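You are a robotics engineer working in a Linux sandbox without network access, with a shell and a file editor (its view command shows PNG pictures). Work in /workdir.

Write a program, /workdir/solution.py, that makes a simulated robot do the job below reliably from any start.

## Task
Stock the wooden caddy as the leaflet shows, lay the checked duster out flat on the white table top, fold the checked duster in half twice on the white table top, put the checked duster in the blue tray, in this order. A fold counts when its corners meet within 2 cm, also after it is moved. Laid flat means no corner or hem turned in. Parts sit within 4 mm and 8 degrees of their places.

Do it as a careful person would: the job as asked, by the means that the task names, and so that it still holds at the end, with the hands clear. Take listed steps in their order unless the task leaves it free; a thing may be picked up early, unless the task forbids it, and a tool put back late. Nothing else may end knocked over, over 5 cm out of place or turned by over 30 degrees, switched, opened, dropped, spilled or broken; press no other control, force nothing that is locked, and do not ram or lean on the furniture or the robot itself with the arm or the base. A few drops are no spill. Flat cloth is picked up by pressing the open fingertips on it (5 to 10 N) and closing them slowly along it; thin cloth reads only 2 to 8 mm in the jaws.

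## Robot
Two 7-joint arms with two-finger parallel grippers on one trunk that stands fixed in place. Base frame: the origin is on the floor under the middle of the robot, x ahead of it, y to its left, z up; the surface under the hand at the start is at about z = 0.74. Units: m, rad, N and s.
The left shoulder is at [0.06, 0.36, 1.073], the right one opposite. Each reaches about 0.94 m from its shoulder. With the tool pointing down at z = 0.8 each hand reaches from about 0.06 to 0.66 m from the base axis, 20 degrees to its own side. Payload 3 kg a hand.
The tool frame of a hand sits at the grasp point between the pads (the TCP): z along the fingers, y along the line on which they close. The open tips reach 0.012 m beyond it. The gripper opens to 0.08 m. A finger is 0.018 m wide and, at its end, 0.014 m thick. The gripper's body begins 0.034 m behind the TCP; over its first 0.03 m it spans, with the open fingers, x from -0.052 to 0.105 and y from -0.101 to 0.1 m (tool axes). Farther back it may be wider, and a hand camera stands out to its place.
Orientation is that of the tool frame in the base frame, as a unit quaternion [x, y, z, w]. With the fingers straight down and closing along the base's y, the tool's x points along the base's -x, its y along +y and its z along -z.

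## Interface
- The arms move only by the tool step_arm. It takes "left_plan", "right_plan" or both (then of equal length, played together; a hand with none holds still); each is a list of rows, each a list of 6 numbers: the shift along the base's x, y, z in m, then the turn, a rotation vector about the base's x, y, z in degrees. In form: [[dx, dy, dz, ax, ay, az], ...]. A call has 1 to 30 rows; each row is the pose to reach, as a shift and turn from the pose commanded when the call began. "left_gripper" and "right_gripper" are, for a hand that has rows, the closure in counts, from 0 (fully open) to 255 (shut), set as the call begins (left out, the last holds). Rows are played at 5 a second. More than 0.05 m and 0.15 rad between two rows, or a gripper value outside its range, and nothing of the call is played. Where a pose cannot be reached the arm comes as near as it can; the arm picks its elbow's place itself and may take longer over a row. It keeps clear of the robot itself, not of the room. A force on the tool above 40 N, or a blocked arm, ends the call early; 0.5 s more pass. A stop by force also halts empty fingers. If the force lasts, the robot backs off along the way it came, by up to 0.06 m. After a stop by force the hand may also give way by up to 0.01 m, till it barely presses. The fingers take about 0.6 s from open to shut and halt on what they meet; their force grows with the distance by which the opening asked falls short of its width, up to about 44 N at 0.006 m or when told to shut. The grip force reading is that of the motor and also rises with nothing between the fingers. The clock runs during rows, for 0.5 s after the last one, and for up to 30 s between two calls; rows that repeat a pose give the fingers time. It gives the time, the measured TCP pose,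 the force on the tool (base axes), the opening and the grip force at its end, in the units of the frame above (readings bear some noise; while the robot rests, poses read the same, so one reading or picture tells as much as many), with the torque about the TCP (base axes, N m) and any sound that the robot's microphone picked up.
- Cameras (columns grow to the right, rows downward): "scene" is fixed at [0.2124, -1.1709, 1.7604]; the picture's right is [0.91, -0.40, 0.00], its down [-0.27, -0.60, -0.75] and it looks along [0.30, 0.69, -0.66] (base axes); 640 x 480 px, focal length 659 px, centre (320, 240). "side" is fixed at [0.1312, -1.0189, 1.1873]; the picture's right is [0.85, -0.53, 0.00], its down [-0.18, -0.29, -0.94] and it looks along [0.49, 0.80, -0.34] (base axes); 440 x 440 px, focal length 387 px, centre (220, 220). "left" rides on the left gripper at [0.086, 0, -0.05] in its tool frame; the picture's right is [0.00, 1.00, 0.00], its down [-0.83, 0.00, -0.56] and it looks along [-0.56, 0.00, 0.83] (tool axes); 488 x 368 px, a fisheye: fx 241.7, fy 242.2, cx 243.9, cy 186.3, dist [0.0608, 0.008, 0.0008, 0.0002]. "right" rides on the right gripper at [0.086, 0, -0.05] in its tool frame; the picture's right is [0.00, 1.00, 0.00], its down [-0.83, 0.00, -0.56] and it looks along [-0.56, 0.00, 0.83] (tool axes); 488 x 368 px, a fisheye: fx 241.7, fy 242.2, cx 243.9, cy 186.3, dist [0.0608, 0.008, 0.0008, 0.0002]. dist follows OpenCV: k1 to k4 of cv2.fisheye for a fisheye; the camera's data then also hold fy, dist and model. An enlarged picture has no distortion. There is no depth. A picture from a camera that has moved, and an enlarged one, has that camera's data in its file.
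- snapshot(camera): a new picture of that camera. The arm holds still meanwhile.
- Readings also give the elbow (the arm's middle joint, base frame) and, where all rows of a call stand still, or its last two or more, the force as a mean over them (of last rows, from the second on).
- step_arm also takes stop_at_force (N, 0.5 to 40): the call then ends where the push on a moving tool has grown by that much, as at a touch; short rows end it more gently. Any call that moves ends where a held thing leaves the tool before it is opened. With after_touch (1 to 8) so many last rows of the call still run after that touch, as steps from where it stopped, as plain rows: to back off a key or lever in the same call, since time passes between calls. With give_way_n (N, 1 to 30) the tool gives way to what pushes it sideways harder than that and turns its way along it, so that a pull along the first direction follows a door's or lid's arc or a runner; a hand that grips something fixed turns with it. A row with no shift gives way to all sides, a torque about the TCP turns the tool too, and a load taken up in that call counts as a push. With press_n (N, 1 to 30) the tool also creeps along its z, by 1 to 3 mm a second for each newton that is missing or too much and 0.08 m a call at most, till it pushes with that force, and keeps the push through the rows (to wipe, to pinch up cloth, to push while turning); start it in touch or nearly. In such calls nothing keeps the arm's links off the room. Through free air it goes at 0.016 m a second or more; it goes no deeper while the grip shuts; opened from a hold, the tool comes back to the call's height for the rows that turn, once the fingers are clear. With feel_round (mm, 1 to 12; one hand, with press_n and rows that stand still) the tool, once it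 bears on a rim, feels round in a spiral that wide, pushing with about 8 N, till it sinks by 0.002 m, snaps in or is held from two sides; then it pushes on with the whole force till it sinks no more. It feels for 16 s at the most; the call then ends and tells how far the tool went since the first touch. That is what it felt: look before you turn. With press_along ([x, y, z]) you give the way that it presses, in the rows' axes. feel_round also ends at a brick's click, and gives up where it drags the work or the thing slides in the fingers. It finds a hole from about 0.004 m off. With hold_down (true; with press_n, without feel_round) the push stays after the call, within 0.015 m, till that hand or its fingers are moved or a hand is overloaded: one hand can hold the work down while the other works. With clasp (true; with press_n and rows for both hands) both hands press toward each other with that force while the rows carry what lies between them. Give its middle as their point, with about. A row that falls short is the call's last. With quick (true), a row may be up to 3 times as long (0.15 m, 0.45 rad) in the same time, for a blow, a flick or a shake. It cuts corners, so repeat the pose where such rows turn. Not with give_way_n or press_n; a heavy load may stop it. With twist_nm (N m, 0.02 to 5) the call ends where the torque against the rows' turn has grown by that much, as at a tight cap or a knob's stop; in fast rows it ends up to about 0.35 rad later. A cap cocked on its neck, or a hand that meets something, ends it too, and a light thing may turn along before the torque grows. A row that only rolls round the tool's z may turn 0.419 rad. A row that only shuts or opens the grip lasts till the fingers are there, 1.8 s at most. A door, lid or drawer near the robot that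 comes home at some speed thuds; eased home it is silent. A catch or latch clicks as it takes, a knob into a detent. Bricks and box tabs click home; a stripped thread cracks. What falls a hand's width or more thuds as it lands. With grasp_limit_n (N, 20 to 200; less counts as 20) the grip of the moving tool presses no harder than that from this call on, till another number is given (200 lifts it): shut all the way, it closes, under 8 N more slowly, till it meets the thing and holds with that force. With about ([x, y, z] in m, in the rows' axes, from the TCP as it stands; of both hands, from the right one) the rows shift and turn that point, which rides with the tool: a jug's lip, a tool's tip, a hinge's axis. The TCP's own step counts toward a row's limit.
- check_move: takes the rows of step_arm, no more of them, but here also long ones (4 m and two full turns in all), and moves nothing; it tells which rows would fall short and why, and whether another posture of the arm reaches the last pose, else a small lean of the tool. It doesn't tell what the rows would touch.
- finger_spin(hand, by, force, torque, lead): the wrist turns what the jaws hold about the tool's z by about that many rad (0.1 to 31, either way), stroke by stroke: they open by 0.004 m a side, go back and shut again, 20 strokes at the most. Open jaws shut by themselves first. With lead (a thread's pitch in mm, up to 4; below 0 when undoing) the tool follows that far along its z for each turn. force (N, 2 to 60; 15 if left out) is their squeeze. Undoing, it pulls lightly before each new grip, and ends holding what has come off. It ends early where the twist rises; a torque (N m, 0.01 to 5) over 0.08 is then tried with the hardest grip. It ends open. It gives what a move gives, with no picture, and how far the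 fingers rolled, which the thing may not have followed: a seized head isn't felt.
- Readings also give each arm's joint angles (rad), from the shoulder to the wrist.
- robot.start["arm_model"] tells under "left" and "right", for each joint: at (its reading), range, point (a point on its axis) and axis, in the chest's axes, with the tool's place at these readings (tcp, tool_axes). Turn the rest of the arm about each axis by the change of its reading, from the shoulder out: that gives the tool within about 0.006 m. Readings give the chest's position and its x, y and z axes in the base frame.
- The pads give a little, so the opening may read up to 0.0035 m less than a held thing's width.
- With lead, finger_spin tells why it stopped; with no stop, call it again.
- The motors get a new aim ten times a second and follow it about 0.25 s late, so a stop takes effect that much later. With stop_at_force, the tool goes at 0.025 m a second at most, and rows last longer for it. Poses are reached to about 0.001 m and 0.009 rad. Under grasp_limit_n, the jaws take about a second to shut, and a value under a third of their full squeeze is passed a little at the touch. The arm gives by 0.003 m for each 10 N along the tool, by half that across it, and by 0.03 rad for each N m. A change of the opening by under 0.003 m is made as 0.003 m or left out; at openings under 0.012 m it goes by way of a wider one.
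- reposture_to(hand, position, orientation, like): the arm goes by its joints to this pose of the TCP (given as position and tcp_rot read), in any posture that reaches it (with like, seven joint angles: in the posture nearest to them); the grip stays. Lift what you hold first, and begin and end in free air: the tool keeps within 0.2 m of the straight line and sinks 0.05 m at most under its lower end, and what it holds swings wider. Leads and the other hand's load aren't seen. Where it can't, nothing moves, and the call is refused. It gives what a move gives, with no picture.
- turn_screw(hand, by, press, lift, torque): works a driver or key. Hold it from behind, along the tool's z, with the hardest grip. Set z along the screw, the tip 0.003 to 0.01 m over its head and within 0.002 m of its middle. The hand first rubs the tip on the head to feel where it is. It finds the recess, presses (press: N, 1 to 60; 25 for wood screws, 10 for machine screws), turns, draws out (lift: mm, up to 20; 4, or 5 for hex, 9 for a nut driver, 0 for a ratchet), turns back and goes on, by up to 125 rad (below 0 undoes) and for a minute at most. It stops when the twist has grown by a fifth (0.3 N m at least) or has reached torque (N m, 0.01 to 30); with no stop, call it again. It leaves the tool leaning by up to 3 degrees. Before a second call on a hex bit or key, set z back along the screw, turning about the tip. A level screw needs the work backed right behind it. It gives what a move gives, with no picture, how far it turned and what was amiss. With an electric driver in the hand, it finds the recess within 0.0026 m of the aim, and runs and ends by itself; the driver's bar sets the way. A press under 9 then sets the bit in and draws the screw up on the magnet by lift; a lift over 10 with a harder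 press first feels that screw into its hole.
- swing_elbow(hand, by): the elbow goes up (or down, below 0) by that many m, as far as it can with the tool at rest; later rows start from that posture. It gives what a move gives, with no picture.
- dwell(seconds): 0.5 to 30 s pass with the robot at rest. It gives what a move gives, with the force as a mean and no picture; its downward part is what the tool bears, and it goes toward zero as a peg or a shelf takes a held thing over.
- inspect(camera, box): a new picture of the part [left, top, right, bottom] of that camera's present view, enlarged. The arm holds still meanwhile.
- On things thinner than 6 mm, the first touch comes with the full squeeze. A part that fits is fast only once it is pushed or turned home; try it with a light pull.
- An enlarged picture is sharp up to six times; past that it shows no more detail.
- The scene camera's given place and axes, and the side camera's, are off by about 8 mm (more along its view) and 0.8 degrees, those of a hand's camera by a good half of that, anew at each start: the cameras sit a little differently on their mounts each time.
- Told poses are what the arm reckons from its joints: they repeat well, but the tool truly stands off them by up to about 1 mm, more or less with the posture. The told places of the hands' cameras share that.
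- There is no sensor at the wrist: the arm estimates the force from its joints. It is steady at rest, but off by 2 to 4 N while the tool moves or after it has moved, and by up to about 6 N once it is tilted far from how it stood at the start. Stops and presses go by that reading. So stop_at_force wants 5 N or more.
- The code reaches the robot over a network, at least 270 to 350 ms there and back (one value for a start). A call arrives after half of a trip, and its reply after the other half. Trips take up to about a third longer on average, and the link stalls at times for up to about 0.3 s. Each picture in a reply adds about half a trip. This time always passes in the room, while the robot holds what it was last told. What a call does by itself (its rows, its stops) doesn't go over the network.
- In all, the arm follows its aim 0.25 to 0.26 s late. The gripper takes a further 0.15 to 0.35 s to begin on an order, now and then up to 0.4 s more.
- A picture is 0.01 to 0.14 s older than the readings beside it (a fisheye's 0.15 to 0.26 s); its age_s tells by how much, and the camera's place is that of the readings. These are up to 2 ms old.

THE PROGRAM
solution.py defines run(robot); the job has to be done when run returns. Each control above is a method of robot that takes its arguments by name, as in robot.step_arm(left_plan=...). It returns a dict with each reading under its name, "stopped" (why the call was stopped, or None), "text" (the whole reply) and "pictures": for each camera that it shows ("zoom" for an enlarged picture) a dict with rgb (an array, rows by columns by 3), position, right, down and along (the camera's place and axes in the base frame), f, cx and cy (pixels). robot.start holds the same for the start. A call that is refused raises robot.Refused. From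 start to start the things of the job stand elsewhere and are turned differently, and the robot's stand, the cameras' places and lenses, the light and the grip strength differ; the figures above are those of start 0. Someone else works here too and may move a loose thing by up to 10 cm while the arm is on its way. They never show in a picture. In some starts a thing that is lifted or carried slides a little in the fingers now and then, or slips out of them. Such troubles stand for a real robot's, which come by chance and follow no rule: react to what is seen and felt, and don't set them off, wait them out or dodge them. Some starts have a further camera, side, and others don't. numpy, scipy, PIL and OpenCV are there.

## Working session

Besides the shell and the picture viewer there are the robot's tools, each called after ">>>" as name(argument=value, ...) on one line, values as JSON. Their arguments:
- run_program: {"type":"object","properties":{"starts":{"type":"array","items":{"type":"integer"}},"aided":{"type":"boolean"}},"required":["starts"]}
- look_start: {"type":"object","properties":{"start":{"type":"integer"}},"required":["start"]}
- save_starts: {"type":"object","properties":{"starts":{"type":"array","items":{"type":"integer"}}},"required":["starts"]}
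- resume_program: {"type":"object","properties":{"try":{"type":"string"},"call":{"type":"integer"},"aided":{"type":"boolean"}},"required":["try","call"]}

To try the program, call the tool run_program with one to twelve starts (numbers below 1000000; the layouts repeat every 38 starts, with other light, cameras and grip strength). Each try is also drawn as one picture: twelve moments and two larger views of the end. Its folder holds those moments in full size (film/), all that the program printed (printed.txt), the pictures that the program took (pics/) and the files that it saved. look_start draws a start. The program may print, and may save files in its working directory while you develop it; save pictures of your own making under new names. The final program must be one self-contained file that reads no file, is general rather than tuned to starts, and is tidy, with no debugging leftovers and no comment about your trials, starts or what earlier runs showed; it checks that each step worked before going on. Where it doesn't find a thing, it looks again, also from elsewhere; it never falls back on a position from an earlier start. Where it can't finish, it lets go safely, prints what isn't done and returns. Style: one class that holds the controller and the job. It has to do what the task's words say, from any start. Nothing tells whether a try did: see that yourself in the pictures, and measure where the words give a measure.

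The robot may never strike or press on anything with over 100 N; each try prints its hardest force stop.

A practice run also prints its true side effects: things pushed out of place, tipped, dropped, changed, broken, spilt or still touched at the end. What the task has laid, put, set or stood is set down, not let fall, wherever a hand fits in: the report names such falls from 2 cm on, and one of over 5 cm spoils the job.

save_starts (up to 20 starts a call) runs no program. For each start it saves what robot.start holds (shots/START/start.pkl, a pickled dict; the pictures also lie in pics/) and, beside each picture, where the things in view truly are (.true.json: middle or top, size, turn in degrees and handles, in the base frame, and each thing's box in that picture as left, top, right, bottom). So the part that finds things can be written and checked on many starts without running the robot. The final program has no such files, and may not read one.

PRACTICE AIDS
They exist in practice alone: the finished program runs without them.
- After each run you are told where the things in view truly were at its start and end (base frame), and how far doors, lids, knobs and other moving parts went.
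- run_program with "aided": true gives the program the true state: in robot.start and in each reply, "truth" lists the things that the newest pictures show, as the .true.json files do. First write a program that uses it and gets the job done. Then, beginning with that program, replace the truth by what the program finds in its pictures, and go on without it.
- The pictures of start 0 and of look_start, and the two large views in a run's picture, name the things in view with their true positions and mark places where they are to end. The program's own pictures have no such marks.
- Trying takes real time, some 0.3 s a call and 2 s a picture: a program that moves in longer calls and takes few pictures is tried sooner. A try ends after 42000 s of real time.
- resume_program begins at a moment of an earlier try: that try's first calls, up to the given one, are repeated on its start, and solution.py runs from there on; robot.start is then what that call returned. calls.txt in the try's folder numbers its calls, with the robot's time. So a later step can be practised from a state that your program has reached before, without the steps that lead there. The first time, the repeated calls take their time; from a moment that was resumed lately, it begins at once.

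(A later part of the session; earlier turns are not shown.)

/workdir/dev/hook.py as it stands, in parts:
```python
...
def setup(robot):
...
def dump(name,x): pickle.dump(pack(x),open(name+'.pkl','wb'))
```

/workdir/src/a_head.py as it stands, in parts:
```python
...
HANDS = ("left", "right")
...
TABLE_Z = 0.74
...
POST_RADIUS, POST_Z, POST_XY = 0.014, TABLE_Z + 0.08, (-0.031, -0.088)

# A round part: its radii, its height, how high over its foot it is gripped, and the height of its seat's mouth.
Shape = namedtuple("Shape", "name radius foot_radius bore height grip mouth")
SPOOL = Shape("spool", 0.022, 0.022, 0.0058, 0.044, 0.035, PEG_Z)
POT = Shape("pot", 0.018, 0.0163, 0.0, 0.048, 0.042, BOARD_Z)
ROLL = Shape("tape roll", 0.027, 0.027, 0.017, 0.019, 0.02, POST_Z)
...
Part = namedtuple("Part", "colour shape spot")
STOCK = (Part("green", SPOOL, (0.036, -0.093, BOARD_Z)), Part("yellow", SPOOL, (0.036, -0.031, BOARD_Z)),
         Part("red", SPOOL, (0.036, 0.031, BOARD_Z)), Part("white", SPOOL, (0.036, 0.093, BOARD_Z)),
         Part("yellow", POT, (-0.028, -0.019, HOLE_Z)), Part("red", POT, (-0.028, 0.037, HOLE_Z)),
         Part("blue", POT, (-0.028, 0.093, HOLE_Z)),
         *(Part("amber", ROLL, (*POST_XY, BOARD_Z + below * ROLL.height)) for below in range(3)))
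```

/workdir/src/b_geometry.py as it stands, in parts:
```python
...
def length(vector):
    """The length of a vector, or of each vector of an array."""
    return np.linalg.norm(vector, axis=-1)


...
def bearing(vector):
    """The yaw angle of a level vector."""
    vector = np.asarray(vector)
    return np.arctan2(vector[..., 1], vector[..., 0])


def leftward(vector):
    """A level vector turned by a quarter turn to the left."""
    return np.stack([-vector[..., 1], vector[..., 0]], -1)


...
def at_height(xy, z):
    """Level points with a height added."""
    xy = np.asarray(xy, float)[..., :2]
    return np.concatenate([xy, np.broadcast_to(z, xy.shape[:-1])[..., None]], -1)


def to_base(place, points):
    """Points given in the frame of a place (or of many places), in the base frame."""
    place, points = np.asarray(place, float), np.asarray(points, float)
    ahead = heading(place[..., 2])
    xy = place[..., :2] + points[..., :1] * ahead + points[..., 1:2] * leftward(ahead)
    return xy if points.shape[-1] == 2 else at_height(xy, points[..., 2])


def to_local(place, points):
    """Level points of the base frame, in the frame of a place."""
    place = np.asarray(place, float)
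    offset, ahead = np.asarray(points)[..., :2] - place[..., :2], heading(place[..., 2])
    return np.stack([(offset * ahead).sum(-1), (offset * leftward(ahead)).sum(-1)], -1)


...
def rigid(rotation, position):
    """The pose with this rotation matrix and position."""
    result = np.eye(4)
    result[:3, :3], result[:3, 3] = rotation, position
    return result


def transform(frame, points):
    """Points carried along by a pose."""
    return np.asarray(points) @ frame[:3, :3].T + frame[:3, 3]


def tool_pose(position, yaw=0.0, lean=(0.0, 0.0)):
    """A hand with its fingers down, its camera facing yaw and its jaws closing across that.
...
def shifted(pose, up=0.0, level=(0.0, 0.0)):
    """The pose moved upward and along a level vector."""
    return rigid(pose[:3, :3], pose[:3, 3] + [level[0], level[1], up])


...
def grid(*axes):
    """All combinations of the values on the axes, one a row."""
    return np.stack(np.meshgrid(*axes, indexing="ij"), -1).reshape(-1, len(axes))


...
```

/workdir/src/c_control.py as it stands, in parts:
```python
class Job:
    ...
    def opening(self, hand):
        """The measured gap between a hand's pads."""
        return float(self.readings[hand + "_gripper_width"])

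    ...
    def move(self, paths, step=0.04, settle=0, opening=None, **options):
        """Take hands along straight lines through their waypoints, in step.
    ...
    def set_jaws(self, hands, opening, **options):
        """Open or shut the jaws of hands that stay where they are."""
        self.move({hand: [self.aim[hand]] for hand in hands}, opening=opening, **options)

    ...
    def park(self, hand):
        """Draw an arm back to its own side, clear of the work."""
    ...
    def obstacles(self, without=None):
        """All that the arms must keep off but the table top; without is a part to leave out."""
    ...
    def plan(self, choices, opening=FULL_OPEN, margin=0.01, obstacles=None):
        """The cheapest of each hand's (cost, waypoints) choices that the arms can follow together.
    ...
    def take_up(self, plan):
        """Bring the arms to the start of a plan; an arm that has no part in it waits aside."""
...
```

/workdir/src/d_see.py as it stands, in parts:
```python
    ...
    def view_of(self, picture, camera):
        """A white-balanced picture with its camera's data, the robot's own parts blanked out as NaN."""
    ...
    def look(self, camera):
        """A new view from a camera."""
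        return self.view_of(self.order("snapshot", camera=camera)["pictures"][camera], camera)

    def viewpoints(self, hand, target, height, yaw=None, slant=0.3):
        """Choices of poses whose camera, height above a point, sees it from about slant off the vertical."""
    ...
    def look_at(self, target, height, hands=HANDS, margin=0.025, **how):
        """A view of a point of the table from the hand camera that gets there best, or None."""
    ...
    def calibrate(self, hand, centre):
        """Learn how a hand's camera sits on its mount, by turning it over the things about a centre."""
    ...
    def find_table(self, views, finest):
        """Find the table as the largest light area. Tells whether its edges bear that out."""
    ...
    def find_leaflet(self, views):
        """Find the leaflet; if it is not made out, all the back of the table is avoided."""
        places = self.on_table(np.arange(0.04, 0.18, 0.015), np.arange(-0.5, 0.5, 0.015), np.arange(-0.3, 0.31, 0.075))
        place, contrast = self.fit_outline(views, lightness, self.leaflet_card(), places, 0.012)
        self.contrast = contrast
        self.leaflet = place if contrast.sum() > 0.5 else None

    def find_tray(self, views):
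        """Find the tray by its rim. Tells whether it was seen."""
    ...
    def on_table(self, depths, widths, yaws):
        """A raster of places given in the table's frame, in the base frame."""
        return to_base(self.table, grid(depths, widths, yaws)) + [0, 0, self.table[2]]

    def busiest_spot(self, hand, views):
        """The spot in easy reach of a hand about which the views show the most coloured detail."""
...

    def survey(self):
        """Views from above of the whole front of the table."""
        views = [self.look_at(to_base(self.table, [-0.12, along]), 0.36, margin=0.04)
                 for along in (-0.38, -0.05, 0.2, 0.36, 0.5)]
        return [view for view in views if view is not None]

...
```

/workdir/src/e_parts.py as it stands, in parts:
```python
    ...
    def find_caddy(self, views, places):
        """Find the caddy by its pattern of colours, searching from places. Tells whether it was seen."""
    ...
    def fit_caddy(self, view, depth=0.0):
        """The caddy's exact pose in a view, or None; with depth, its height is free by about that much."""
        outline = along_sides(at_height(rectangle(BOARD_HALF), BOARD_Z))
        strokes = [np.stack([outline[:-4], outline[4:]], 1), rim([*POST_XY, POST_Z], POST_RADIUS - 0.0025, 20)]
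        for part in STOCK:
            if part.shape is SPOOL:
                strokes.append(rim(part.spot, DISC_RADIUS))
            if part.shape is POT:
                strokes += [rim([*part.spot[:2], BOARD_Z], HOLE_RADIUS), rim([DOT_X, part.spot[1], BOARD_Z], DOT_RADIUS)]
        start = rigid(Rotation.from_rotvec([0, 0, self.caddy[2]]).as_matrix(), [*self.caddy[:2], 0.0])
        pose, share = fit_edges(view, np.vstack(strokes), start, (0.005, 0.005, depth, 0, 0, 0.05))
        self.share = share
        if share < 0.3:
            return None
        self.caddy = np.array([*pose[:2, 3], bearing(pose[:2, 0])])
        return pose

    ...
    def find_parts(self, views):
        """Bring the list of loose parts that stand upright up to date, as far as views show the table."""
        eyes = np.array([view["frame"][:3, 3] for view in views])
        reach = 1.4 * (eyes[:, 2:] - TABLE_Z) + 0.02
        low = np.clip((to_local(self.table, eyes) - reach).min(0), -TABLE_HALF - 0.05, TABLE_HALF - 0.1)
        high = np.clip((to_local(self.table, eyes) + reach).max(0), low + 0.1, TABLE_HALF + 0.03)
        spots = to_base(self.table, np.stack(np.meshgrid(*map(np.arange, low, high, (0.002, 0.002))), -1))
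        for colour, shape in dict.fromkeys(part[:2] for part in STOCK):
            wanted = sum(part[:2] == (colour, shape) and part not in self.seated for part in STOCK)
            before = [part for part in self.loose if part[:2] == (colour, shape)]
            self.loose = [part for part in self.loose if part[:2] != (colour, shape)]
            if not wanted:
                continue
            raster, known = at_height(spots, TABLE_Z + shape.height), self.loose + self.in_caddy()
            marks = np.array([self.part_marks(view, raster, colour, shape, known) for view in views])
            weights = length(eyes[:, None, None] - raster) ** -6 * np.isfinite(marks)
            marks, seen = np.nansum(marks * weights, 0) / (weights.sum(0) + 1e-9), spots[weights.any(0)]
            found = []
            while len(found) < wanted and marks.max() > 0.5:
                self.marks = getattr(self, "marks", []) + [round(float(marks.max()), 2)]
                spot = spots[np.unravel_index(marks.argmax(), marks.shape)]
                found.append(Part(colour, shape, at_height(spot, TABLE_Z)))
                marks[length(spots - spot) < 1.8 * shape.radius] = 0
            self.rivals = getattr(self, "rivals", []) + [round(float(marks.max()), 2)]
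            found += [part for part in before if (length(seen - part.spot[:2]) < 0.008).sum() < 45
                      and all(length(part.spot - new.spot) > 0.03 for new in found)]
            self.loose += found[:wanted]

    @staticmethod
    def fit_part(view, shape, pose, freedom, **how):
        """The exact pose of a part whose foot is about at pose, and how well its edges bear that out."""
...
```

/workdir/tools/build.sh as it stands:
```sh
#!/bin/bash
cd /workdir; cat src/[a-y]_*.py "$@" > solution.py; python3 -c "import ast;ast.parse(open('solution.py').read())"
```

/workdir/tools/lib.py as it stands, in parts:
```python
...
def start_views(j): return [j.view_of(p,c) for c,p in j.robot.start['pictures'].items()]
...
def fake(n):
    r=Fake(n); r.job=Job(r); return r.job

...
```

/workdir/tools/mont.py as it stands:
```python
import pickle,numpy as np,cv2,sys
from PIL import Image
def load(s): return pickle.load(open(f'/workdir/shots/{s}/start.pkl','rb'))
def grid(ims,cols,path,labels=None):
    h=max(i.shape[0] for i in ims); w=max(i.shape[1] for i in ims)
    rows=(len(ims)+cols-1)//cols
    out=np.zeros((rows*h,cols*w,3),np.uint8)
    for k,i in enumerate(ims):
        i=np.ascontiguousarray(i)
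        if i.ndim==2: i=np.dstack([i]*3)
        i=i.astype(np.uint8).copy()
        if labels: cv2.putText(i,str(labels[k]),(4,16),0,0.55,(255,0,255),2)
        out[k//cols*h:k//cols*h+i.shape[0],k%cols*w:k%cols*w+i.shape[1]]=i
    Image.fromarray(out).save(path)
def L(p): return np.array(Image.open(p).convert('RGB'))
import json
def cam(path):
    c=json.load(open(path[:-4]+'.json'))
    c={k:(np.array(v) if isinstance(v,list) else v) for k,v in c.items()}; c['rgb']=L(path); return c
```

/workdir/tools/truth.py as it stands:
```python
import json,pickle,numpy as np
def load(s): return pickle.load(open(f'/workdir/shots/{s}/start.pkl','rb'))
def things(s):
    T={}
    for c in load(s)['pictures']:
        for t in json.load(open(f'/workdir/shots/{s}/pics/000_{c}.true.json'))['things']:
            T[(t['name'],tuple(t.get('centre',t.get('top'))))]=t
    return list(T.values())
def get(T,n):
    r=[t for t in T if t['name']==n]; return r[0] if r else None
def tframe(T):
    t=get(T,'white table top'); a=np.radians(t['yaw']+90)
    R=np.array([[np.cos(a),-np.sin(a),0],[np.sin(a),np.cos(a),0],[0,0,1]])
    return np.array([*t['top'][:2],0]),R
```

```bash
cd /workdir && python3 - <<'E'
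p='/workdir/src/e_parts.py'; s=open(p).read()
old=s[s.index("            found = []\n"):s.index("            found += [part for part in before")]
new='''            found = []
            while len(found) < wanted and marks.max() > 0.5:
                peak = np.unravel_index(marks.argmax(), marks.shape)
                pose, share = self.fit_part(views[weights[(..., *peak)].argmax()], shape,
                                            upright(at_height(spots[peak], TABLE_Z)), (0.003, 0.003, 0, 0, 0, 0),
                                            reaches=(4, 2.5, 2))
                self.marks = getattr(self, "marks", []) + [(round(float(marks.max()), 2), round(float(share), 2))]
                if share > 0.45:
                    found.append(Part(colour, shape, pose[:3, 3]))
                marks[length(spots - spots[peak]) < (1.8 if share > 0.45 else 0.5) * shape.radius] = 0
'''
s=s.replace(old,new)
s=s.replace('''        start = rigid(Rotation.from_rotvec([0, 0, self.caddy[2]]).as_matrix(), [*self.caddy[:2], 0.0])
''','''        start = upright([*self.caddy[:2], 0.0], self.caddy[2])
''')
open(p,'w').write(s)
p='/workdir/src/b_geometry.py'; s=open(p).read()
s=s.replace('''def transform(frame''','''def upright(position, yaw=0.0):
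    """The pose at a position that is only turned about the vertical."""
    return rigid(Rotation.from_rotvec([0.0, 0.0, yaw]).as_matrix(), position)


def transform(frame''')
open(p,'w').write(s)
p='/workdir/src/a_head.py'; s=open(p).read()
s=s.replace("\n# A round part","CARRY_Z = POST_Z + 0.02\nJAW_PLAY = 0.01\n\n# A round part")
open(p,'w').write(s)
E
cat > src/f_stock.py <<'E'
    # ------------------------------------------------------------ stocking the caddy

    def plan_handling(self, hand, held, foot, shape, without=None, gaps=(0.0,)):
        """Plan the upright way between carrying height and foot for a part held so (its pose in the tool frame).

        Where the hand does not fit, the way ends one of gaps above foot.
        """
        choices = []
        for spin, short in grid(np.arange(0, 2 * np.pi, np.pi / 18), gaps):
            low = upright(foot, self.caddy[2] + spin) @ np.linalg.inv(held)
            choices.append((150 * short, [shifted(low, CARRY_Z - foot[2]), shifted(low, short + 0.02), shifted(low, short)]))
        return self.plan({hand: choices}, 2 * shape.radius + JAW_PLAY, 0.002, self.obstacles(without))

    def plan_seating(self, hand, held, step):
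        """Plan the way of a held part down to its seat."""
        gaps = (0.0, 0.006, 0.011, 0.015) if step.shape is ROLL else (0.0, 0.005)
        return self.plan_handling(hand, held, to_base(self.caddy, step.spot), step.shape, gaps=gaps)

    def plan_pick(self, part, step):
        """The best plan to take a part so that the same grip can seat it, or None."""
        best, least = None, np.inf
        for lean, hand in itertools.product((0.0, 0.25, -0.25, 0.5, -0.5, 0.75), HANDS):
            cost = 2 * abs(lean) + length(part.spot[:2] - self.arms[hand]["points"][0, :2])
            held = np.linalg.inv(tool_pose([0, 0, part.shape.grip], 0.0, (lean, 0.0)))
            pick = cost < least and self.plan_handling(hand, held, part.spot, part.shape, without=part)
            seating = pick and self.plan_seating(hand, held, step)
            if seating and cost + pick[hand]["cost"] + seating[hand]["cost"] < least:
                best, least = pick, cost + pick[hand]["cost"] + seating[hand]["cost"]
                self.chosen = (hand, lean, seating)
        return best

E
cat >> tools/lib.py <<'E'

def truth_job(s):
    j=fake(s); T=TR.things(s); V=start_views(j)
    def pl(n):
        t=TR.get(T,n); return np.array([*t.get('centre',t.get('top'))[:2],np.radians(t['yaw']+90)])
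    j.table=pl('white table top'); j.tray=pl('tray'); j.find_leaflet(V)
    for h in HANDS: j.park(h)
    j.caddy=pl('wooden caddy')
    for t in T:
        for sh in (SPOOL,POT,ROLL):
            if sh.name in t['name']: j.loose.append(Part(t['name'].split()[0],sh,at_height(t['centre'],TABLE_Z)))
    j.T=T
    return j
E
cat > /tmp/v3.py <<'E'
exec(open('/workdir/tools/lib.py').read())
for s in range(int(sys.argv[1]),38,2):
    j=truth_job(s); out=[]; t0=time.time()
    for step in STOCK:
        c=[p for p in j.loose if p[:2]==step[:2]]
        if not c: out.append('?'); j.seated.append(step); continue
        part=min(c,key=lambda p:to_local(j.table,p.spot)[1]); pk=j.plan_pick(part,step)
        if pk:
            h,l,se=j.chosen; gap_=se[h]['path'][-1][2,3]-step.spot[2]-step.shape.grip
            out.append(h[0]+('%+.2f'%l if l else '')+('/%d'%round(gap_*1000) if gap_>1e-4 else ''))
        else: out.append('NONE'+str(to_local(j.table,part.spot))+'%.2f'%length(part.spot[:2]-[0.06,0.36]))
        j.loose=[p for p in j.loose if p is not part]; j.seated.append(step)
    print(s,*out,'%.0fs'%(time.time()-t0),flush=True)
E
export OMP_NUM_THREADS=1 OPENBLAS_NUM_THREADS=1; python3 /tmp/v3.py 0 > /tmp/o0 & python3 /tmp/v3.py 1 > /tmp/o1; wait; sort -n /tmp/o0 /tmp/o1
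```

```text
0 l l l l l l l l/11 l l 5s
1 l l l l l+0.50 l l l/11 l l+0.25 5s
2 l l l+0.25 l l l l l/11 l l 4s
3 l l l l l l+0.25 l l/11 l l 5s
4 l l l l l+0.25 l l l/11 l l+0.25 6s
5 l l l l+0.25 l+0.50 l l l/11 l-0.25 l 6s
6 l l l+0.25 l+0.25 l+0.25 l l l/11 l-0.50 l+0.50 5s
7 l l l+0.25 l l l l l/11 l l+0.25 6s
8 l+0.25 l+0.25 l+0.25 l+0.25 l l l l/11 l+0.25 l+0.25 6s
9 l+0.50 l l l l l l l/11 l l 4s
10 r r+0.25 NONE[-0.3015  0.6186]0.68 NONE[-0.1936  0.5277]0.76 r r+0.25 r+0.75 r/11 l+0.50 NONE[-0.1063  0.6154]0.86 9s
11 l l l+0.25 l NONE[0.085  0.5901]0.89 l l l/11 l-0.50 l+0.25 5s
12 l l l l l l l l/11 l l+0.50 6s
13 l l l l+0.25 l+0.25 l l l/11 l l 5s
14 l l l l l+0.50 l l l/11 l l+0.25 6s
15 l l l l l+0.25 l l l/11 l+0.25 l+0.25 5s
16 l l l+0.25 l l+0.25 l l l/11 l+0.25 l+0.50 6s
17 l l l l l l l l/11 l l 6s
18 l l l-0.25 l+0.25 l l l l/11 l l 4s
19 l-0.25 l l l-0.50 l l l l/11 l l 5s
20 l l l-0.25 l+0.25 l l l l/11 l l+0.25 6s
21 l+0.25 l l l l+0.25 l l l/11 l l+0.25 5s
22 l+0.25 l+0.25 l+0.25 l+0.25 l+0.25 l l l/11 l-0.25 l+0.50 6s
23 l+0.25 l l r l l l l/11 l l+0.25 5s
24 l l l l+0.25 l+0.25 l l+0.25 l/11 l l 5s
25 l l l+0.25 l l l l-0.25 l/11 l NONE[-0.068   0.6247]0.75 5s
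26 l l l+0.25 l+0.25 l+0.25 l l l/11 l l 4s
27 l l l+0.50 l l l-0.25 l l/11 l l 4s
28 l+0.25 l l l l l l l/11 l l+0.25 5s
29 l l l l+0.25 l+0.25 l l l/11 l l 6s
30 l l l l l l l l/11 l l 6s
31 l l l l NONE[-0.2468  0.6409]0.44 l l l/11 l+0.25 l+0.25 5s
32 l l l l+0.25 l+0.25 l l l/11 l l 5s
33 l+0.25 l l l l l+0.25 l l/11 l l 5s
34 l l l-0.25 l l l-0.25 l l-0.25/15 l l 4s
35 l l l l+0.25 l+0.50 l l l/11 l l 5s
36 l l l l-0.25 l l l-0.25 l/11 l l+0.25 5s
37 l+0.25 l+0.25 l+0.50 l l l l l/11 l l 6s
```

```bash
cd /workdir && cat > /tmp/v4.py <<'E'
exec(open('/workdir/tools/lib.py').read())
for s,n in ((10,2),(10,3),(10,9),(11,4),(25,9),(31,4)):
    j=truth_job(s)
    for k,step in enumerate(STOCK):
        c=[p for p in j.loose if p[:2]==step[:2]]
        part=min(c,key=lambda p:to_local(j.table,p.spot)[1])
        if k==n: break
        j.loose=[p for p in j.loose if p is not part]; j.seated.append(step)
    print(s,part[0],part[1][0],to_local(j.table,part.spot),'leaf',j.leaflet is not None and to_local(j.leaflet,part.spot),'caddy',to_local(j.table,j.caddy),j.caddy, [to_local(j.table,p.spot) for p in j.loose if 0<length(p.spot-part.spot)<0.1])
    for h in HANDS:
        o=[]
        for lean in np.arange(-0.6,1.21,0.15):
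            held=np.linalg.inv(tool_pose([0,0,part.shape.grip],0.0,(lean,0.0)))
            o.append('%.2f:%s%s'%(lean,'P' if j.plan_handling(h,held,part.spot,part.shape,without=part) else '-','S' if j.plan_seating(h,held,step) else '-'))
        print('  ',h,*o)
E
python3 /tmp/v4.py
```

```text
10 red spool [-0.3015  0.6186] leaf [-0.4253  0.231 ] caddy [-0.0394  0.4096] [ 0.83   -0.1    -0.7679] [array([-0.2104,  0.605 ])]
   left -0.60:P- -0.45:P- -0.30:-- -0.15:-- 0.00:-- 0.15:P- 0.30:P- 0.45:P- 0.60:P- 0.75:P- 0.90:-- 1.05:-- 1.20:--
   right -0.60:-S -0.45:-S -0.30:-- -0.15:-- 0.00:-- 0.15:-- 0.30:-- 0.45:-S 0.60:-S 0.75:P- 0.90:-- 1.05:-- 1.20:--
10 white spool [-0.1936  0.5277] leaf [-0.3162  0.1414] caddy [-0.0394  0.4096] [ 0.83   -0.1    -0.7679] [array([-0.2355,  0.4563]), array([-0.2104,  0.605 ])]
   left -0.60:P- -0.45:P- -0.30:P- -0.15:P- 0.00:P- 0.15:P- 0.30:P- 0.45:P- 0.60:P- 0.75:P- 0.90:-- 1.05:-- 1.20:--
   right -0.60:P- -0.45:P- -0.30:P- -0.15:-- 0.00:-- 0.15:-- 0.30:P- 0.45:P- 0.60:P- 0.75:P- 0.90:-- 1.05:-- 1.20:--
10 amber tape roll [-0.1063  0.6154] leaf [-0.23    0.2302] caddy [-0.0394  0.4096] [ 0.83   -0.1    -0.7679] []
   left -0.60:PS -0.45:-S -0.30:-S -0.15:-- 0.00:-- 0.15:-- 0.30:-S 0.45:-S 0.60:PS 0.75:-S 0.90:-S 1.05:-S 1.20:-S
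   right -0.60:-S -0.45:-S -0.30:-S -0.15:-S 0.00:-S 0.15:-S 0.30:-S 0.45:-S 0.60:-S 0.75:-S 0.90:-S 1.05:-S 1.20:-S
11 yellow pot [0.085  0.5901] leaf [-0.0757  0.2438] caddy [-0.0545  0.401 ] [ 0.779   0.224  -0.2094] []
   left -0.60:-S -0.45:-S -0.30:-S -0.15:-S 0.00:-S 0.15:-S 0.30:-S 0.45:-S 0.60:-S 0.75:-S 0.90:-S 1.05:-- 1.20:--
   right -0.60:-- -0.45:-- -0.30:-- -0.15:-- 0.00:-- 0.15:-- 0.30:-- 0.45:-- 0.60:-- 0.75:-- 0.90:-- 1.05:-- 1.20:--
25 amber tape roll [-0.068   0.6247] leaf [-0.2355  0.2149] caddy [-0.0587  0.447 ] [ 0.764   0.286  -0.2094] []
   left -0.60:-S -0.45:-S -0.30:-S -0.15:-S 0.00:-S 0.15:-S 0.30:-S 0.45:-S 0.60:-S 0.75:-S 0.90:-S 1.05:-S 1.20:-S
   right -0.60:-S -0.45:-S -0.30:-- -0.15:-- 0.00:-- 0.15:-- 0.30:-- 0.45:-S 0.60:-S 0.75:-S 0.90:-S 1.05:-S 1.20:-S
31 yellow pot [-0.2468  0.6409] leaf [-0.3798  0.2802] caddy [-0.0308  0.3517] [0.656  0.221  0.0175] [array([-0.1691,  0.6136])]
   left -0.60:-S -0.45:-S -0.30:-S -0.15:-S 0.00:-S 0.15:-S 0.30:PS 0.45:PS 0.60:-S 0.75:-S 0.90:-S 1.05:-- 1.20:--
   right -0.60:-S -0.45:-S -0.30:-S -0.15:-S 0.00:-- 0.15:-S 0.30:-S 0.45:-S 0.60:-S 0.75:-S 0.90:-S 1.05:-- 1.20:--
```

```bash
cd /workdir && cat >> src/f_stock.py <<'E'
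    def locate(self, step):
        """A loose part of the sort that a step needs; if none is known, the table is looked over again."""
        for offset in (None, 0.06, -0.06):
            if offset is not None:
                self.take_stock(self.survey(offset))
            parts = [part for part in self.loose if part[:2] == step[:2]]
            if parts:
                return min(parts, key=lambda part: to_local(self.table, part.spot)[1])
        raise RuntimeError("it was not found")

    def holds(self, hand, shape):
        """Whether the jaws stand as wide as a part."""
        return abs(self.opening(hand) - 2 * shape.radius + 0.002) < 0.007

    def pick_part(self, step):
        """Take up a part for a step. Gives the hand and the part's pose in its tool frame."""
        for _ in range(4):
            part = self.locate(step)
            plan = self.plan_pick(part, step)
            if plan is None:
                raise RuntimeError("no hand can get at it")
            (hand, way), = plan.items()
            self.take_up(plan)
            self.find_parts([self.look(hand)])
            shifts = [now.spot - part.spot for now in self.loose if now[:2] == part[:2]]
            if shifts and length(shifts).min() < 0.005:
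                break
        else:
            raise RuntimeError("it did not stay where it was seen")
        shift = min(shifts, key=length)
        top, near, low = (shifted(pose, level=shift) for pose in way["path"])
        self.move({hand: [top, shifted(near, 0.008)]}, opening=2 * part.shape.radius + JAW_PLAY)
        if self.move({hand: [low]}, step=0.005, stop_at_force=8):
            raise RuntimeError("the fingers met something on the way down")
        self.set_jaws([hand], 0.0, grasp_limit_n=25)
        held = np.linalg.inv(self.pose(hand)) @ upright(part.spot + shift, bearing(-leftward(low[:2, 1])))
        held[1, 3] = 0.0
        self.loose = [other for other in self.loose if length(other.spot - part.spot) > 0.01]
        self.load[hand] = np.array([[*transform(held, [0, 0, part.shape.height / 2]), 0.029]])
        if self.holds(hand, part.shape):
            self.move({hand: [near, top]}, step=0.025)
        return hand, held

    def aim_part(self, hand, held, step):
        """See a held part and its seat in one picture. Gives its pose in the tool frame, and the seat."""
        if not self.holds(hand, step.shape):
            raise RuntimeError("it slipped from the fingers")
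        view = self.look(hand)
        pose, share = self.fit_part(view, step.shape, view["tool"] @ held, (0.004, 0.002, 0.004, 0, 0.1, 0),
                                    reaches=(12, 8, 5, 3, 2))
        caddy = self.fit_caddy(view, depth=0.003)
        self.saved.setdefault("aim", []).append((view, held, step[0], step[1][0], step[2], self.caddy))
        print("  aim: part", (np.linalg.inv(view["tool"] @ held) @ pose)[:3, 3] * 1000, np.degrees(pose[:2, 2]), share,
              "caddy", self.caddy, caddy is not None and caddy[2, 3], self.share)
        if caddy is None:
            raise RuntimeError("the caddy was lost from sight")
        return np.linalg.inv(view["tool"]) @ pose if share > 0.4 else held, transform(caddy, step.spot)

    def seat_part(self, hand, held, step):
        """Set a held part in its seat and let go of it."""
        plan = self.plan_seating(hand, held, step)
        if plan is None:
            raise RuntimeError("the hand cannot get at the seat")
        self.take_up(plan)
        top, _, low = plan[hand]["path"]
        short = transform(low @ held, [0, 0, 0])[2] - step.spot[2]
        depth = step.shape.mouth - step.spot[2]
        for clearance in (0.008, 0.003):
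            held, seat = self.aim_part(hand, held, step)
            miss = seat + [0, 0, depth + clearance] - (self.pose(hand) @ held)[:3, 3]
            print("  miss", miss * 1000)
            self.move({hand: [shifted(self.aim[hand], 0.0, miss), shifted(self.aim[hand], miss[2], miss)]}, 0.025, settle=1)
        self.move({hand: [shifted(self.aim[hand], short - depth - clearance - 0.001)]}, step=0.005, stop_at_force=7)
        print("  left", ((self.pose(hand) @ held)[:3, 3] - seat) * 1000, short)
        self.set_jaws([hand], 2 * step.shape.radius + JAW_PLAY)
        self.load[hand] = np.empty((0, 4))
        self.move({hand: [shifted(self.aim[hand], 0.03), top]})
        self.seated.append(step)

E
python3 - <<'E'
p='/workdir/src/d_see.py'; s=open(p).read()
s=s[:s.index("    def survey(self)")]+'''    def survey(self, offset=0.0):
        """Views from above of the whole front of the table; an offset gives other viewpoints."""
        views = [self.look_at(to_base(self.table, [-0.12 + offset, along - abs(offset)]), 0.36, margin=0.04)
                 for along in (-0.38, -0.05, 0.22, 0.48)]
        return [view for view in views if view is not None]

    def take_stock(self, views):
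        """Find the tray, the caddy and the loose parts in views of the whole table."""
        self.find_tray(views)
        self.find_caddy(views, self.on_table(np.arange(-0.28, 0.2, 0.02), np.arange(-0.6, 0.6, 0.02),
                                             np.arange(0, 2 * np.pi, 0.2)))
        if self.tray is None or self.caddy is None:
            raise RuntimeError("the tray or the caddy was not found")
        self.fit_caddy(min(views, key=lambda view: length(view["frame"][:2, 3] - self.caddy[:2])))
        self.find_parts(views)

    def get_bearings(self):
        """Find the furniture, calibrate the hand cameras and find the things of the job."""
        views = [self.view_of(picture, camera) for camera, picture in self.robot.start["pictures"].items()]
        if not self.find_table(views, 0.02):
            raise RuntimeError("the table was not found")
        for hand in HANDS:
            self.park(hand)
        for hand in HANDS:
            self.calibrate(hand, self.busiest_spot(hand, [view for view in views if view["camera"] in HANDS]))
        overview = self.saved["survey"] = self.survey()
        self.find_table(overview, 0.004)
        self.find_leaflet(overview + [self.look("scene")])
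        self.take_stock(overview)

'''
open(p,'w').write(s)
E
cat > dev/r3.py <<'E'
def run(robot):
    job=setup(robot)
    try:
        job.get_bearings(); print(job.table,job.leaflet,job.caddy,job.marks)
        for step in STOCK:
            print('=====',step[0],step[1][0]); job.marks=[]
            hand,held=job.pick_part(step); print(job.marks)
            job.seat_part(hand,held,step)
        job.saved['end']=job.look_at(job.caddy[:2],0.25)
    except Exception: traceback.print_exc(file=sys.stdout)
    for h in HANDS: job.saved.pop(h,0)
    job.saved.update(table=job.table,caddy=job.caddy,tray=job.tray,leaflet=job.leaflet); dump('saved',job.saved)
E
tools/build.sh dev/hook.py dev/r3.py
```

```text
(no output)
```

>>> run_program(starts=[0,6,18])

```text
start 0: the program ran to its end; ended at 153 s after 90 calls; force stops 0; side effects: none; picture: runs/019_start0/film.png
truly, at the start (base frame, m): wooden caddy middle [0.66, 0.216, 0.78], turned -86.0 degrees; white sleeving spool middle [0.523, 0.24, 0.762], turned -17.0 degrees; red sleeving spool middle [0.424, 0.304, 0.762], turned -158.0 degrees; yellow sleeving spool middle [0.492, 0.041, 0.762], turned -63.0 degrees; green sleeving spool middle [0.713, 0.41, 0.762], turned 6.0 degrees; blue terminal pot middle [0.446, 0.237, 0.764], turned -117.0 degrees; red terminal pot middle [0.526, 0.165, 0.764], turned -179.0 degrees; yellow terminal pot middle [0.65, 0.507, 0.764], turned 78.0 degrees; amber tape roll middle [0.53, 0.38, 0.749], turned -110.0 degrees; amber tape roll middle [0.468, 0.496, 0.749], turned 65.0 degrees; amber tape roll middle [0.574, 0.499, 0.749], turned 162.0 degrees; checked duster middle [0.627, -0.164, 0.765], its own corners [[0.549, -0.064, 0.743], [0.617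, -0.151, 0.741], [0.72, -0.239, 0.741], [0.623, -0.098, 0.775]], 17% lying open; white table top top [0.723, -0.097, 0.74], turned -88.0 degrees; tray top [0.619, -0.489, 0.744], turned -104.0 degrees; blue tray middle [0.619, -0.489, 0.757], turned -104.0 degrees; caddy leaflet middle [0.916, 0.292, 0.873], turned -89.0 degrees
truly, at the end (base frame, m): wooden caddy middle [0.659, 0.218, 0.78], turned -85.0 degrees; white sleeving spool middle [0.463, 0.169, 0.762], turned -109.0 degrees; red sleeving spool middle [0.692, 0.253, 0.78], turned -158.0 degrees; yellow sleeving spool middle [0.697, 0.191, 0.78], turned -93.0 degrees; green sleeving spool middle [0.703, 0.129, 0.78], turned -33.0 degrees; blue terminal pot middle [0.442, 0.238, 0.764], turned -116.0 degrees; red terminal pot middle [0.526, 0.164, 0.764], turned -179.0 degrees; yellow terminal pot middle [0.65, 0.507, 0.764], turned 78.0 degrees; amber tape roll middle [0.53, 0.38, 0.749], turned -110.0 degrees; amber tape roll middle [0.468, 0.496, 0.749], turned 65.0 degrees; amber tape roll middle [0.574, 0.499, 0.749], turned 162.0 degrees; checked duster middle [0.627, -0.164, 0.765], its own corners [[0.549, -0.064, 0.743], [0.617, -0.151, 0.741], [0.72, -0.239, 0.741], [0.623, -0.098, 0.775]], 17% lying open; white table top top [0.723, -0.097, 0.74], turned -88.0 degrees; tray top [0.619, -0.489, 0.744], turned -104.0 degrees; caddy leaflet middle [0.916, 0.292, 0.873], turned -89.0 degrees; blue tray middle [0.619, -0.489, 0.757], turned -104.0 degrees

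start 6: the program ran to its end; ended at 224 s after 113 calls; force stops 0; side effects: none; picture: runs/019_start6/film.png
truly, at the start (base frame, m): wooden caddy middle [0.797, 0.242, 0.78], turned -114.0 degrees; white sleeving spool middle [0.643, 0.431, 0.762], turned 37.0 degrees; red sleeving spool middle [0.745, 0.463, 0.762], turned 94.0 degrees; yellow sleeving spool middle [0.65, 0.328, 0.762], turned 153.0 degrees; green sleeving spool middle [0.518, 0.115, 0.762], turned -50.0 degrees; blue terminal pot middle [0.597, 0.028, 0.764], turned -111.0 degrees; red terminal pot middle [0.58, 0.345, 0.764], turned 80.0 degrees; yellow terminal pot middle [0.594, 0.519, 0.764], turned 92.0 degrees; amber tape roll middle [0.663, 0.513, 0.749], turned -104.0 degrees; amber tape roll middle [0.523, 0.451, 0.749], turned 89.0 degrees; amber tape roll middle [0.869, 0.447, 0.749], turned -120.0 degrees; checked duster middle [0.609, -0.221, 0.764], its own corners [[0.525, -0.134, 0.748], [0.611, -0.207, 0.741], [0.711, -0.264, 0.741], [0.538, -0.256, 0.741]], 19% lying open; white table top top [0.724, -0.159, 0.74], turned -101.0 degrees; tray top [0.527, -0.472, 0.744], turned -91.0 degrees; blue tray middle [0.527, -0.472, 0.757], turned -91.0 degrees
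truly, at the end (base frame, m): wooden caddy middle [0.795, 0.241, 0.78], turned -115.0 degrees; white sleeving spool middle [0.643, 0.431, 0.762], turned 37.0 degrees; red sleeving spool middle [0.745, 0.463, 0.762], turned 94.0 degrees; yellow sleeving spool middle [0.814, 0.197, 0.78], turned 163.0 degrees; green sleeving spool middle [0.787, 0.142, 0.78], turned -10.0 degrees; blue terminal pot middle [0.597, 0.028, 0.764], turned -111.0 degrees; red terminal pot middle [0.58, 0.345, 0.764], turned 80.0 degrees; yellow terminal pot middle [0.594, 0.519, 0.764], turned 92.0 degrees; amber tape roll middle [0.663, 0.513, 0.749], turned -104.0 degrees; amber tape roll middle [0.523, 0.451, 0.749], turned 89.0 degrees; amber tape roll middle [0.869, 0.447, 0.749], turned -120.0 degrees; checked duster middle [0.609, -0.221, 0.764], its own corners [[0.525, -0.134, 0.748], [0.611, -0.207, 0.741], [0.711, -0.264, 0.741], [0.538, -0.256, 0.741]], 19% lying open; white table top top [0.724, -0.159, 0.74], turned -101.0 degrees; tray top [0.527, -0.472, 0.744], turned -91.0 degrees; blue tray middle [0.527, -0.472, 0.757], turned -91.0 degrees; caddy leaflet middle [1.036, 0.227, 0.873], turned -103.0 degrees

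start 18: the program ran to its end; ended at 206 s after 123 calls; force stops 0; side effects: sk pot red is still touched; picture: runs/019_start18/film.png
truly, at the start (base frame, m): wooden caddy middle [0.582, 0.304, 0.78], turned 89.0 degrees; white sleeving spool middle [0.368, 0.628, 0.762], turned -47.0 degrees; red sleeving spool middle [0.334, 0.444, 0.762], turned -61.0 degrees; yellow sleeving spool middle [0.372, 0.305, 0.762], turned -100.0 degrees; green sleeving spool middle [0.465, 0.138, 0.762], turned -118.0 degrees; blue terminal pot middle [0.375, 0.108, 0.764], turned 85.0 degrees; red terminal pot middle [0.437, 0.559, 0.764], turned 45.0 degrees; yellow terminal pot middle [0.535, 0.51, 0.764], turned -145.0 degrees; amber tape roll middle [0.338, 0.54, 0.749], turned -116.0 degrees; amber tape roll middle [0.446, 0.431, 0.749], turned 103.0 degrees; amber tape roll middle [0.562, 0.613, 0.749], turned -94.0 degrees; checked duster middle [0.598, 0.062, 0.766], its own corners [[0.503, 0.1, 0.747], [0.591, 0.065, 0.741], [0.72, 0.07, 0.741], [0.574, -0.033, 0.742]], 19% lying open; white table top top [0.669, 0.032, 0.74], turned -86.0 degrees; tray top [0.629, -0.36, 0.744], turned -100.0 degrees; caddy leaflet middle [0.829, 0.429, 0.873], turned -92.0 degrees
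truly, at the end (base frame, m): wooden caddy middle [0.58, 0.302, 0.78], turned 90.0 degrees; white sleeving spool middle [0.545, 0.209, 0.78], turned -87.0 degrees; red sleeving spool middle [0.544, 0.27, 0.78], turned -71.0 degrees; yellow sleeving spool middle [0.544, 0.332, 0.78], turned -60.0 degrees; green sleeving spool middle [0.543, 0.394, 0.78], turned -57.0 degrees; blue terminal pot middle [0.375, 0.108, 0.764], turned 85.0 degrees; red terminal pot middle [0.607, 0.265, 0.791], turned 5.0 degrees; yellow terminal pot middle [0.608, 0.322, 0.77], turned 65.0 degrees; amber tape roll middle [0.338, 0.54, 0.749], turned -116.0 degrees; amber tape roll middle [0.446, 0.431, 0.749], turned 103.0 degrees; amber tape roll middle [0.562, 0.613, 0.749], turned -94.0 degrees; checked duster middle [0.598, 0.062, 0.766], its own corners [[0.503, 0.1, 0.747], [0.591, 0.065, 0.741], [0.72, 0.07, 0.741], [0.574, -0.033, 0.742]], 19% lying open; white table top top [0.669, 0.032, 0.74], turned -86.0 degrees; tray top [0.629, -0.36, 0.744], turned -100.0 degrees; caddy leaflet middle [0.829, 0.429, 0.873], turned -92.0 degrees
```

```bash
cd /workdir && sed -n '/=====/,$p' runs/019_start0/log.txt | cut -c1-220 | head -22; for s in 0 6 18; do echo "--- $s"; grep -E "=====|aim|miss|left \[" runs/019_start$s/log.txt | cut -c1-150; tail -n 14 runs/019_start$s/log.txt | grep -v "^  " | cut -c1-250; done
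```

```text
===== green spool
#42 73.3/56 repo  l n0 p[0.7132, 0.4085, 0.8755] f[-1.0, 0.6, -0.6] w0.08 dq 0.02 
#43 73.3/56 snap left  
#44 77.1/59 step  l n3 p[0.7136, 0.4102, 0.8036] f[0.0, -0.4, -0.5] w0.054  
#45 79.1/60 step  l n6 p[0.7127, 0.4108, 0.7755] f[-1.3, 0.4, 0.7] w0.054  stop_at_force 
#46 81.0/61 step  l n1 p[0.7128, 0.4108, 0.7757] f[-1.3, 0.4, 0.7] w0.0432  
#47 82.8/62 step  l n5 p[0.7131, 0.4104, 0.8748] f[-0.8, -0.6, -0.9] w0.0432  
[(0.87, 0.54), (0.87, 0.42), (0.7, 0.22)]
#48 84.8/64 repo  l n0 p[0.702, 0.1253, 0.8754] f[-0.5, -0.9, -0.4] w0.0432 dq 0.01 
#49 84.8/65 snap left  
  aim: part [ 2.2674 -0.6481 -1.2754] [-2.5868  1.3176] 0.759493670886076 caddy [0.6607 0.2157 0.0733] -0.0010596321123007048 0.8210227272727273
  miss [ -0.3424   1.8674 -21.4755]
#50 86.7/66 step  l n3 p[0.7011, 0.1276, 0.8543] f[-0.1, -1.2, -0.2] w0.0432  
#51 86.7/67 snap left  
  aim: part [-0.3258  0.7456 -0.1764] [-2.6121  1.3014] 0.7435897435897436 caddy [0.6601 0.2157 0.0752] -0.0008353231925624165 0.8593272171253823
  miss [ 0.0382 -1.0688 -4.9619]
#52 88.7/68 step  l n3 p[0.7018, 0.1259, 0.8499] f[-1.1, -1.4, 0.6] w0.0432  
#53 91.9/70 step  l n12 p[0.7019, 0.1262, 0.7937] f[-2.1, 0.0, 0.9] w0.0432  stop_at_force 
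  left [ 0.8343 -0.348  -0.634 ] 0.0
#54 93.3/72 step  l n1 p[0.7019, 0.1263, 0.7937] f[-2.0, 0.1, 0.7] w0.0542  
#55 94.8/72 step  l n3 p[0.7013, 0.1257, 0.8755] f[0.0, 0.0, -0.9] w0.0542  
===== yellow spool
--- 0
===== green spool
  aim: part [ 2.2674 -0.6481 -1.2754] [-2.5868  1.3176] 0.759493670886076 caddy [0.6607 0.2157 0.0733] -0.0010596321123007048 0.8210227272727273
  miss [ -0.3424   1.8674 -21.4755]
  aim: part [-0.3258  0.7456 -0.1764] [-2.6121  1.3014] 0.7435897435897436 caddy [0.6601 0.2157 0.0752] -0.0008353231925624165 0.8593272171253823
  miss [ 0.0382 -1.0688 -4.9619]
  left [ 0.8343 -0.348  -0.634 ] 0.0
===== yellow spool
  aim: part [ 1.6261 -1.3053 -1.2918] [-0.6384  2.7986] 0.48717948717948717 caddy [0.6598 0.2153 0.0734] -0.0007383292123843319 0.8814432989690721
  miss [ -0.2102   0.9889 -21.9501]
  aim: part [ 1.6785  0.9897 -0.8158] [-0.829   3.6504] 0.4875 caddy [0.6599 0.2151 0.073 ] -0.0006324258021216478 0.8526315789473684
  miss [-0.7077  1.5932 -3.8119]
  left [-0.0923  0.1068 -1.1881] 0.0
===== red spool
  aim: part [ 1.7518 -0.1874 -1.4288] [-1.2046  2.6824] 0.6962025316455697 caddy [0.6593 0.2176 0.0878] -0.0007024358641845674 0.8408163265306122
  miss [ -1.7823   5.0206 -21.5744]
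  aim: part [ 0.3186  0.0123 -0.1606] [-1.2046  2.6825] 0.6625 caddy [0.6593 0.2176 0.0879] -0.0005779667604626575 0.8297872340425532
  miss [ 0.2752 -0.3314 -4.7059]
  left [ 0.7248 -0.4686 -0.7941] 0.0
===== white spool
#87 147.6/115 step  l n3 p[0.5224, 0.2402, 0.8043] f[-1.1, -1.4, 0.9] w0.054  
#88 149.6/116 step  l n6 p[0.5221, 0.2405, 0.7754] f[-0.6, -0.8, 1.5] w0.054  stop_at_force 
#89 151.2/117 step  l n1 p[0.5221, 0.2406, 0.7752] f[0.1, -0.5, 1.7] w0.0438  
#90 153.2/119 step  l n5 p[0.522, 0.2405, 0.8752] f[-1.3, -0.9, 0.3] w0.0388  stopped in row 5 (left hand): the held thing left the tool; the commanded pose is now the measured one
Traceback (most recent call last):
RuntimeError: stopped in row 5 (left hand): the held thing left the tool; the commanded pose is now the measured one
--- 6
===== green spool
  aim: part [ 3.2012 -0.1916 -1.3353] [-0.3576 -0.1135] 0.6790123456790124 caddy [ 0.798   0.2423 -0.4264] -0.0010325839315538786 0.794921875
  miss [ -1.6096  -0.1962 -21.296 ]
  aim: part [-0.9082  0.3477  0.2035] [-0.1884  0.0183] 0.6708860759493671 caddy [ 0.7978  0.2423 -0.4264] -0.0011570817909162755 0.7734375
  miss [ 0.6007  0.0164 -5.5182]
  left [-0.1281  0.087  -0.1779] 0.0
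===== yellow spool
  aim: part [ 3.2828 -0.3672 -1.891 ] [-0.5739 -0.4533] 0.8051948051948052 caddy [ 0.7973  0.2423 -0.4296] -0.0013992098559742296 0.7995867768595041
  miss [ -3.6198  -0.7915 -21.0963]
  aim: part [-0.3396  0.4359 -0.2794] [-0.3534 -0.4439] 0.7215189873417721 caddy [ 0.797   0.2425 -0.4302] -0.0011276629410607289 0.7953586497890295
  miss [ 0.084  -0.7313 -4.6494]
  left [-0.284  -0.0687 -1.2506] 0.0
===== red spool
#107 202.9/155 snap right  
#108 206.5/157 repo  r n0 p[0.6007, -0.3676, 1.1029] f[2.4, 0.0, 0.8] w0.08 dq 0.07 
#109 209.5/158 repo  r n0 p[0.3322, -0.5467, 1.0396] f[1.0, 1.5, 1.8] w0.08 dq 0.01 
#110 213.5/160 repo  l n0 p[0.7187, 0.2706, 1.0376] f[-1.6, -1.0, -0.1] w0.0541 dq 0.01 
#111 213.5/161 snap left  
#112 222.9/171 repo  l n0 p[0.7454, 0.4634, 0.8752] f[-1.4, 0.0, -0.1] w0.0541 dq 0.02 
#113 222.9/172 snap left  
Traceback (most recent call last):
RuntimeError: it did not stay where it was seen
--- 18
===== green spool
  aim: part [ 3.0302 -0.1789 -0.8951] [-0.4054 -0.3308] 0.7468354430379747 caddy [0.5818 0.3035 3.127 ] -0.00021996606480878167 0.9175704989154013
  miss [ -1.4373  -2.7569 -21.8299]
  aim: part [-0.1779  0.3081 -0.1242] [-0.5234 -0.1724] 0.7142857142857143 caddy [0.5821 0.3038 3.1274] -0.0002587087056294895 0.9068627450980392
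  miss [ 0.1466  1.2964 -4.7353]
  left [ 0.3534  0.6036 -0.7647] 0.0
===== yellow spool
  aim: part [-0.2068  0.7474 -0.3097] [-0.0094  0.1617] 0.6710526315789473 caddy [0.5808 0.3034 3.1348] -0.0004988204430225392 0.8394308943089431
  miss [ -1.3463  -1.0975 -22.4886]
  aim: part [ 3.4686  0.1262 -0.5997] [-0.5107 -0.4876] 0.7792207792207793 caddy [0.5809 0.3036 3.1335] -0.00013581866544685195 0.8469387755102041
  miss [-1.6324 -2.2036 -4.1134]
  left [ 0.2324  0.0036 -0.8866] 0.0
===== red spool
  aim: part [ 2.5177 -0.3248  0.3534] [-2.1452 -3.3859] 0.43283582089552236 caddy [ 0.5802  0.3024 -3.139 ] 0.000713010690261543 0.7494033412887828
  miss [ -1.8998  -3.3987 -21.0304]
  aim: part [-0.3857  0.4467 -1.2602] [-0.4142 -0.7975] 0.6363636363636364 caddy [ 0.5799  0.3022 -3.1394] 0.0001061730914123168 0.7654986522911051
  miss [ 0.5332 -0.3673 -5.1674]
  left [ 0.5552  0.2508 -1.0309] 0.0
===== white spool
  aim: part [-0.0059  0.8494 -0.0355] [0.2449 0.309 ] 0.925 caddy [ 0.5799  0.3022 -3.1397] -0.0001440962767435842 0.5833333333333334
  miss [  0.842    0.038  -22.5093]
  aim: part [-0.5049 -0.4852 -0.0046] [0.2499 0.3151] 0.8987341772151899 caddy [ 0.5797  0.3018 -3.1402] 9.065869552266973e-05 0.533195020746888
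  miss [-0.1334 -0.1267 -4.3735]
  left [ 0.1334 -0.2733 -0.2265] 0.0
===== yellow pot
  aim: part [ 1.9547  0.23   -0.8025] [-0.7607  0.7156] 0.8703703703703703 caddy [ 0.5804  0.3014 -3.1367] -9.482731074275445e-05 0.7072164948453609
  miss [ -0.9731   1.1839 -73.3864]
  aim: part [-1.151  -0.2946  0.1716] [-0.6782  0.647 ] 0.8909090909090909 caddy [ 0.5802  0.3019 -3.1386] -0.0001438921867887555 0.39690721649484534
  miss [ 1.1202 -0.3072 -5.3864]
  left [ 0.3621 -0.0215  0.2873] 0.0
===== red pot
  aim: part [ 1.177   0.4417 -0.7181] [ 0.8168 -0.7612] 1.0 caddy [ 0.58    0.3017 -3.1355] -0.0001267028265975018 0.4825174825174825
  miss [ -1.922   -0.2111 -73.1078]
  aim: part [ 0.2747  0.0604 -0.3843] [-0.6558  0.9786] 0.8571428571428571 caddy [ 0.58    0.3017 -3.1355] False 0.296
    held, seat = self.aim_part(hand, held, step)
  File "solution.py", line 1100, in aim_part
#122 205.3/159 step  l n5 p[0.6068, 0.2645, 0.8088] f[-1.0, 0.0, -1.1] w0.035  
#123 205.3/159 snap left  
Traceback (most recent call last):
RuntimeError: the caddy was lost from sight
```

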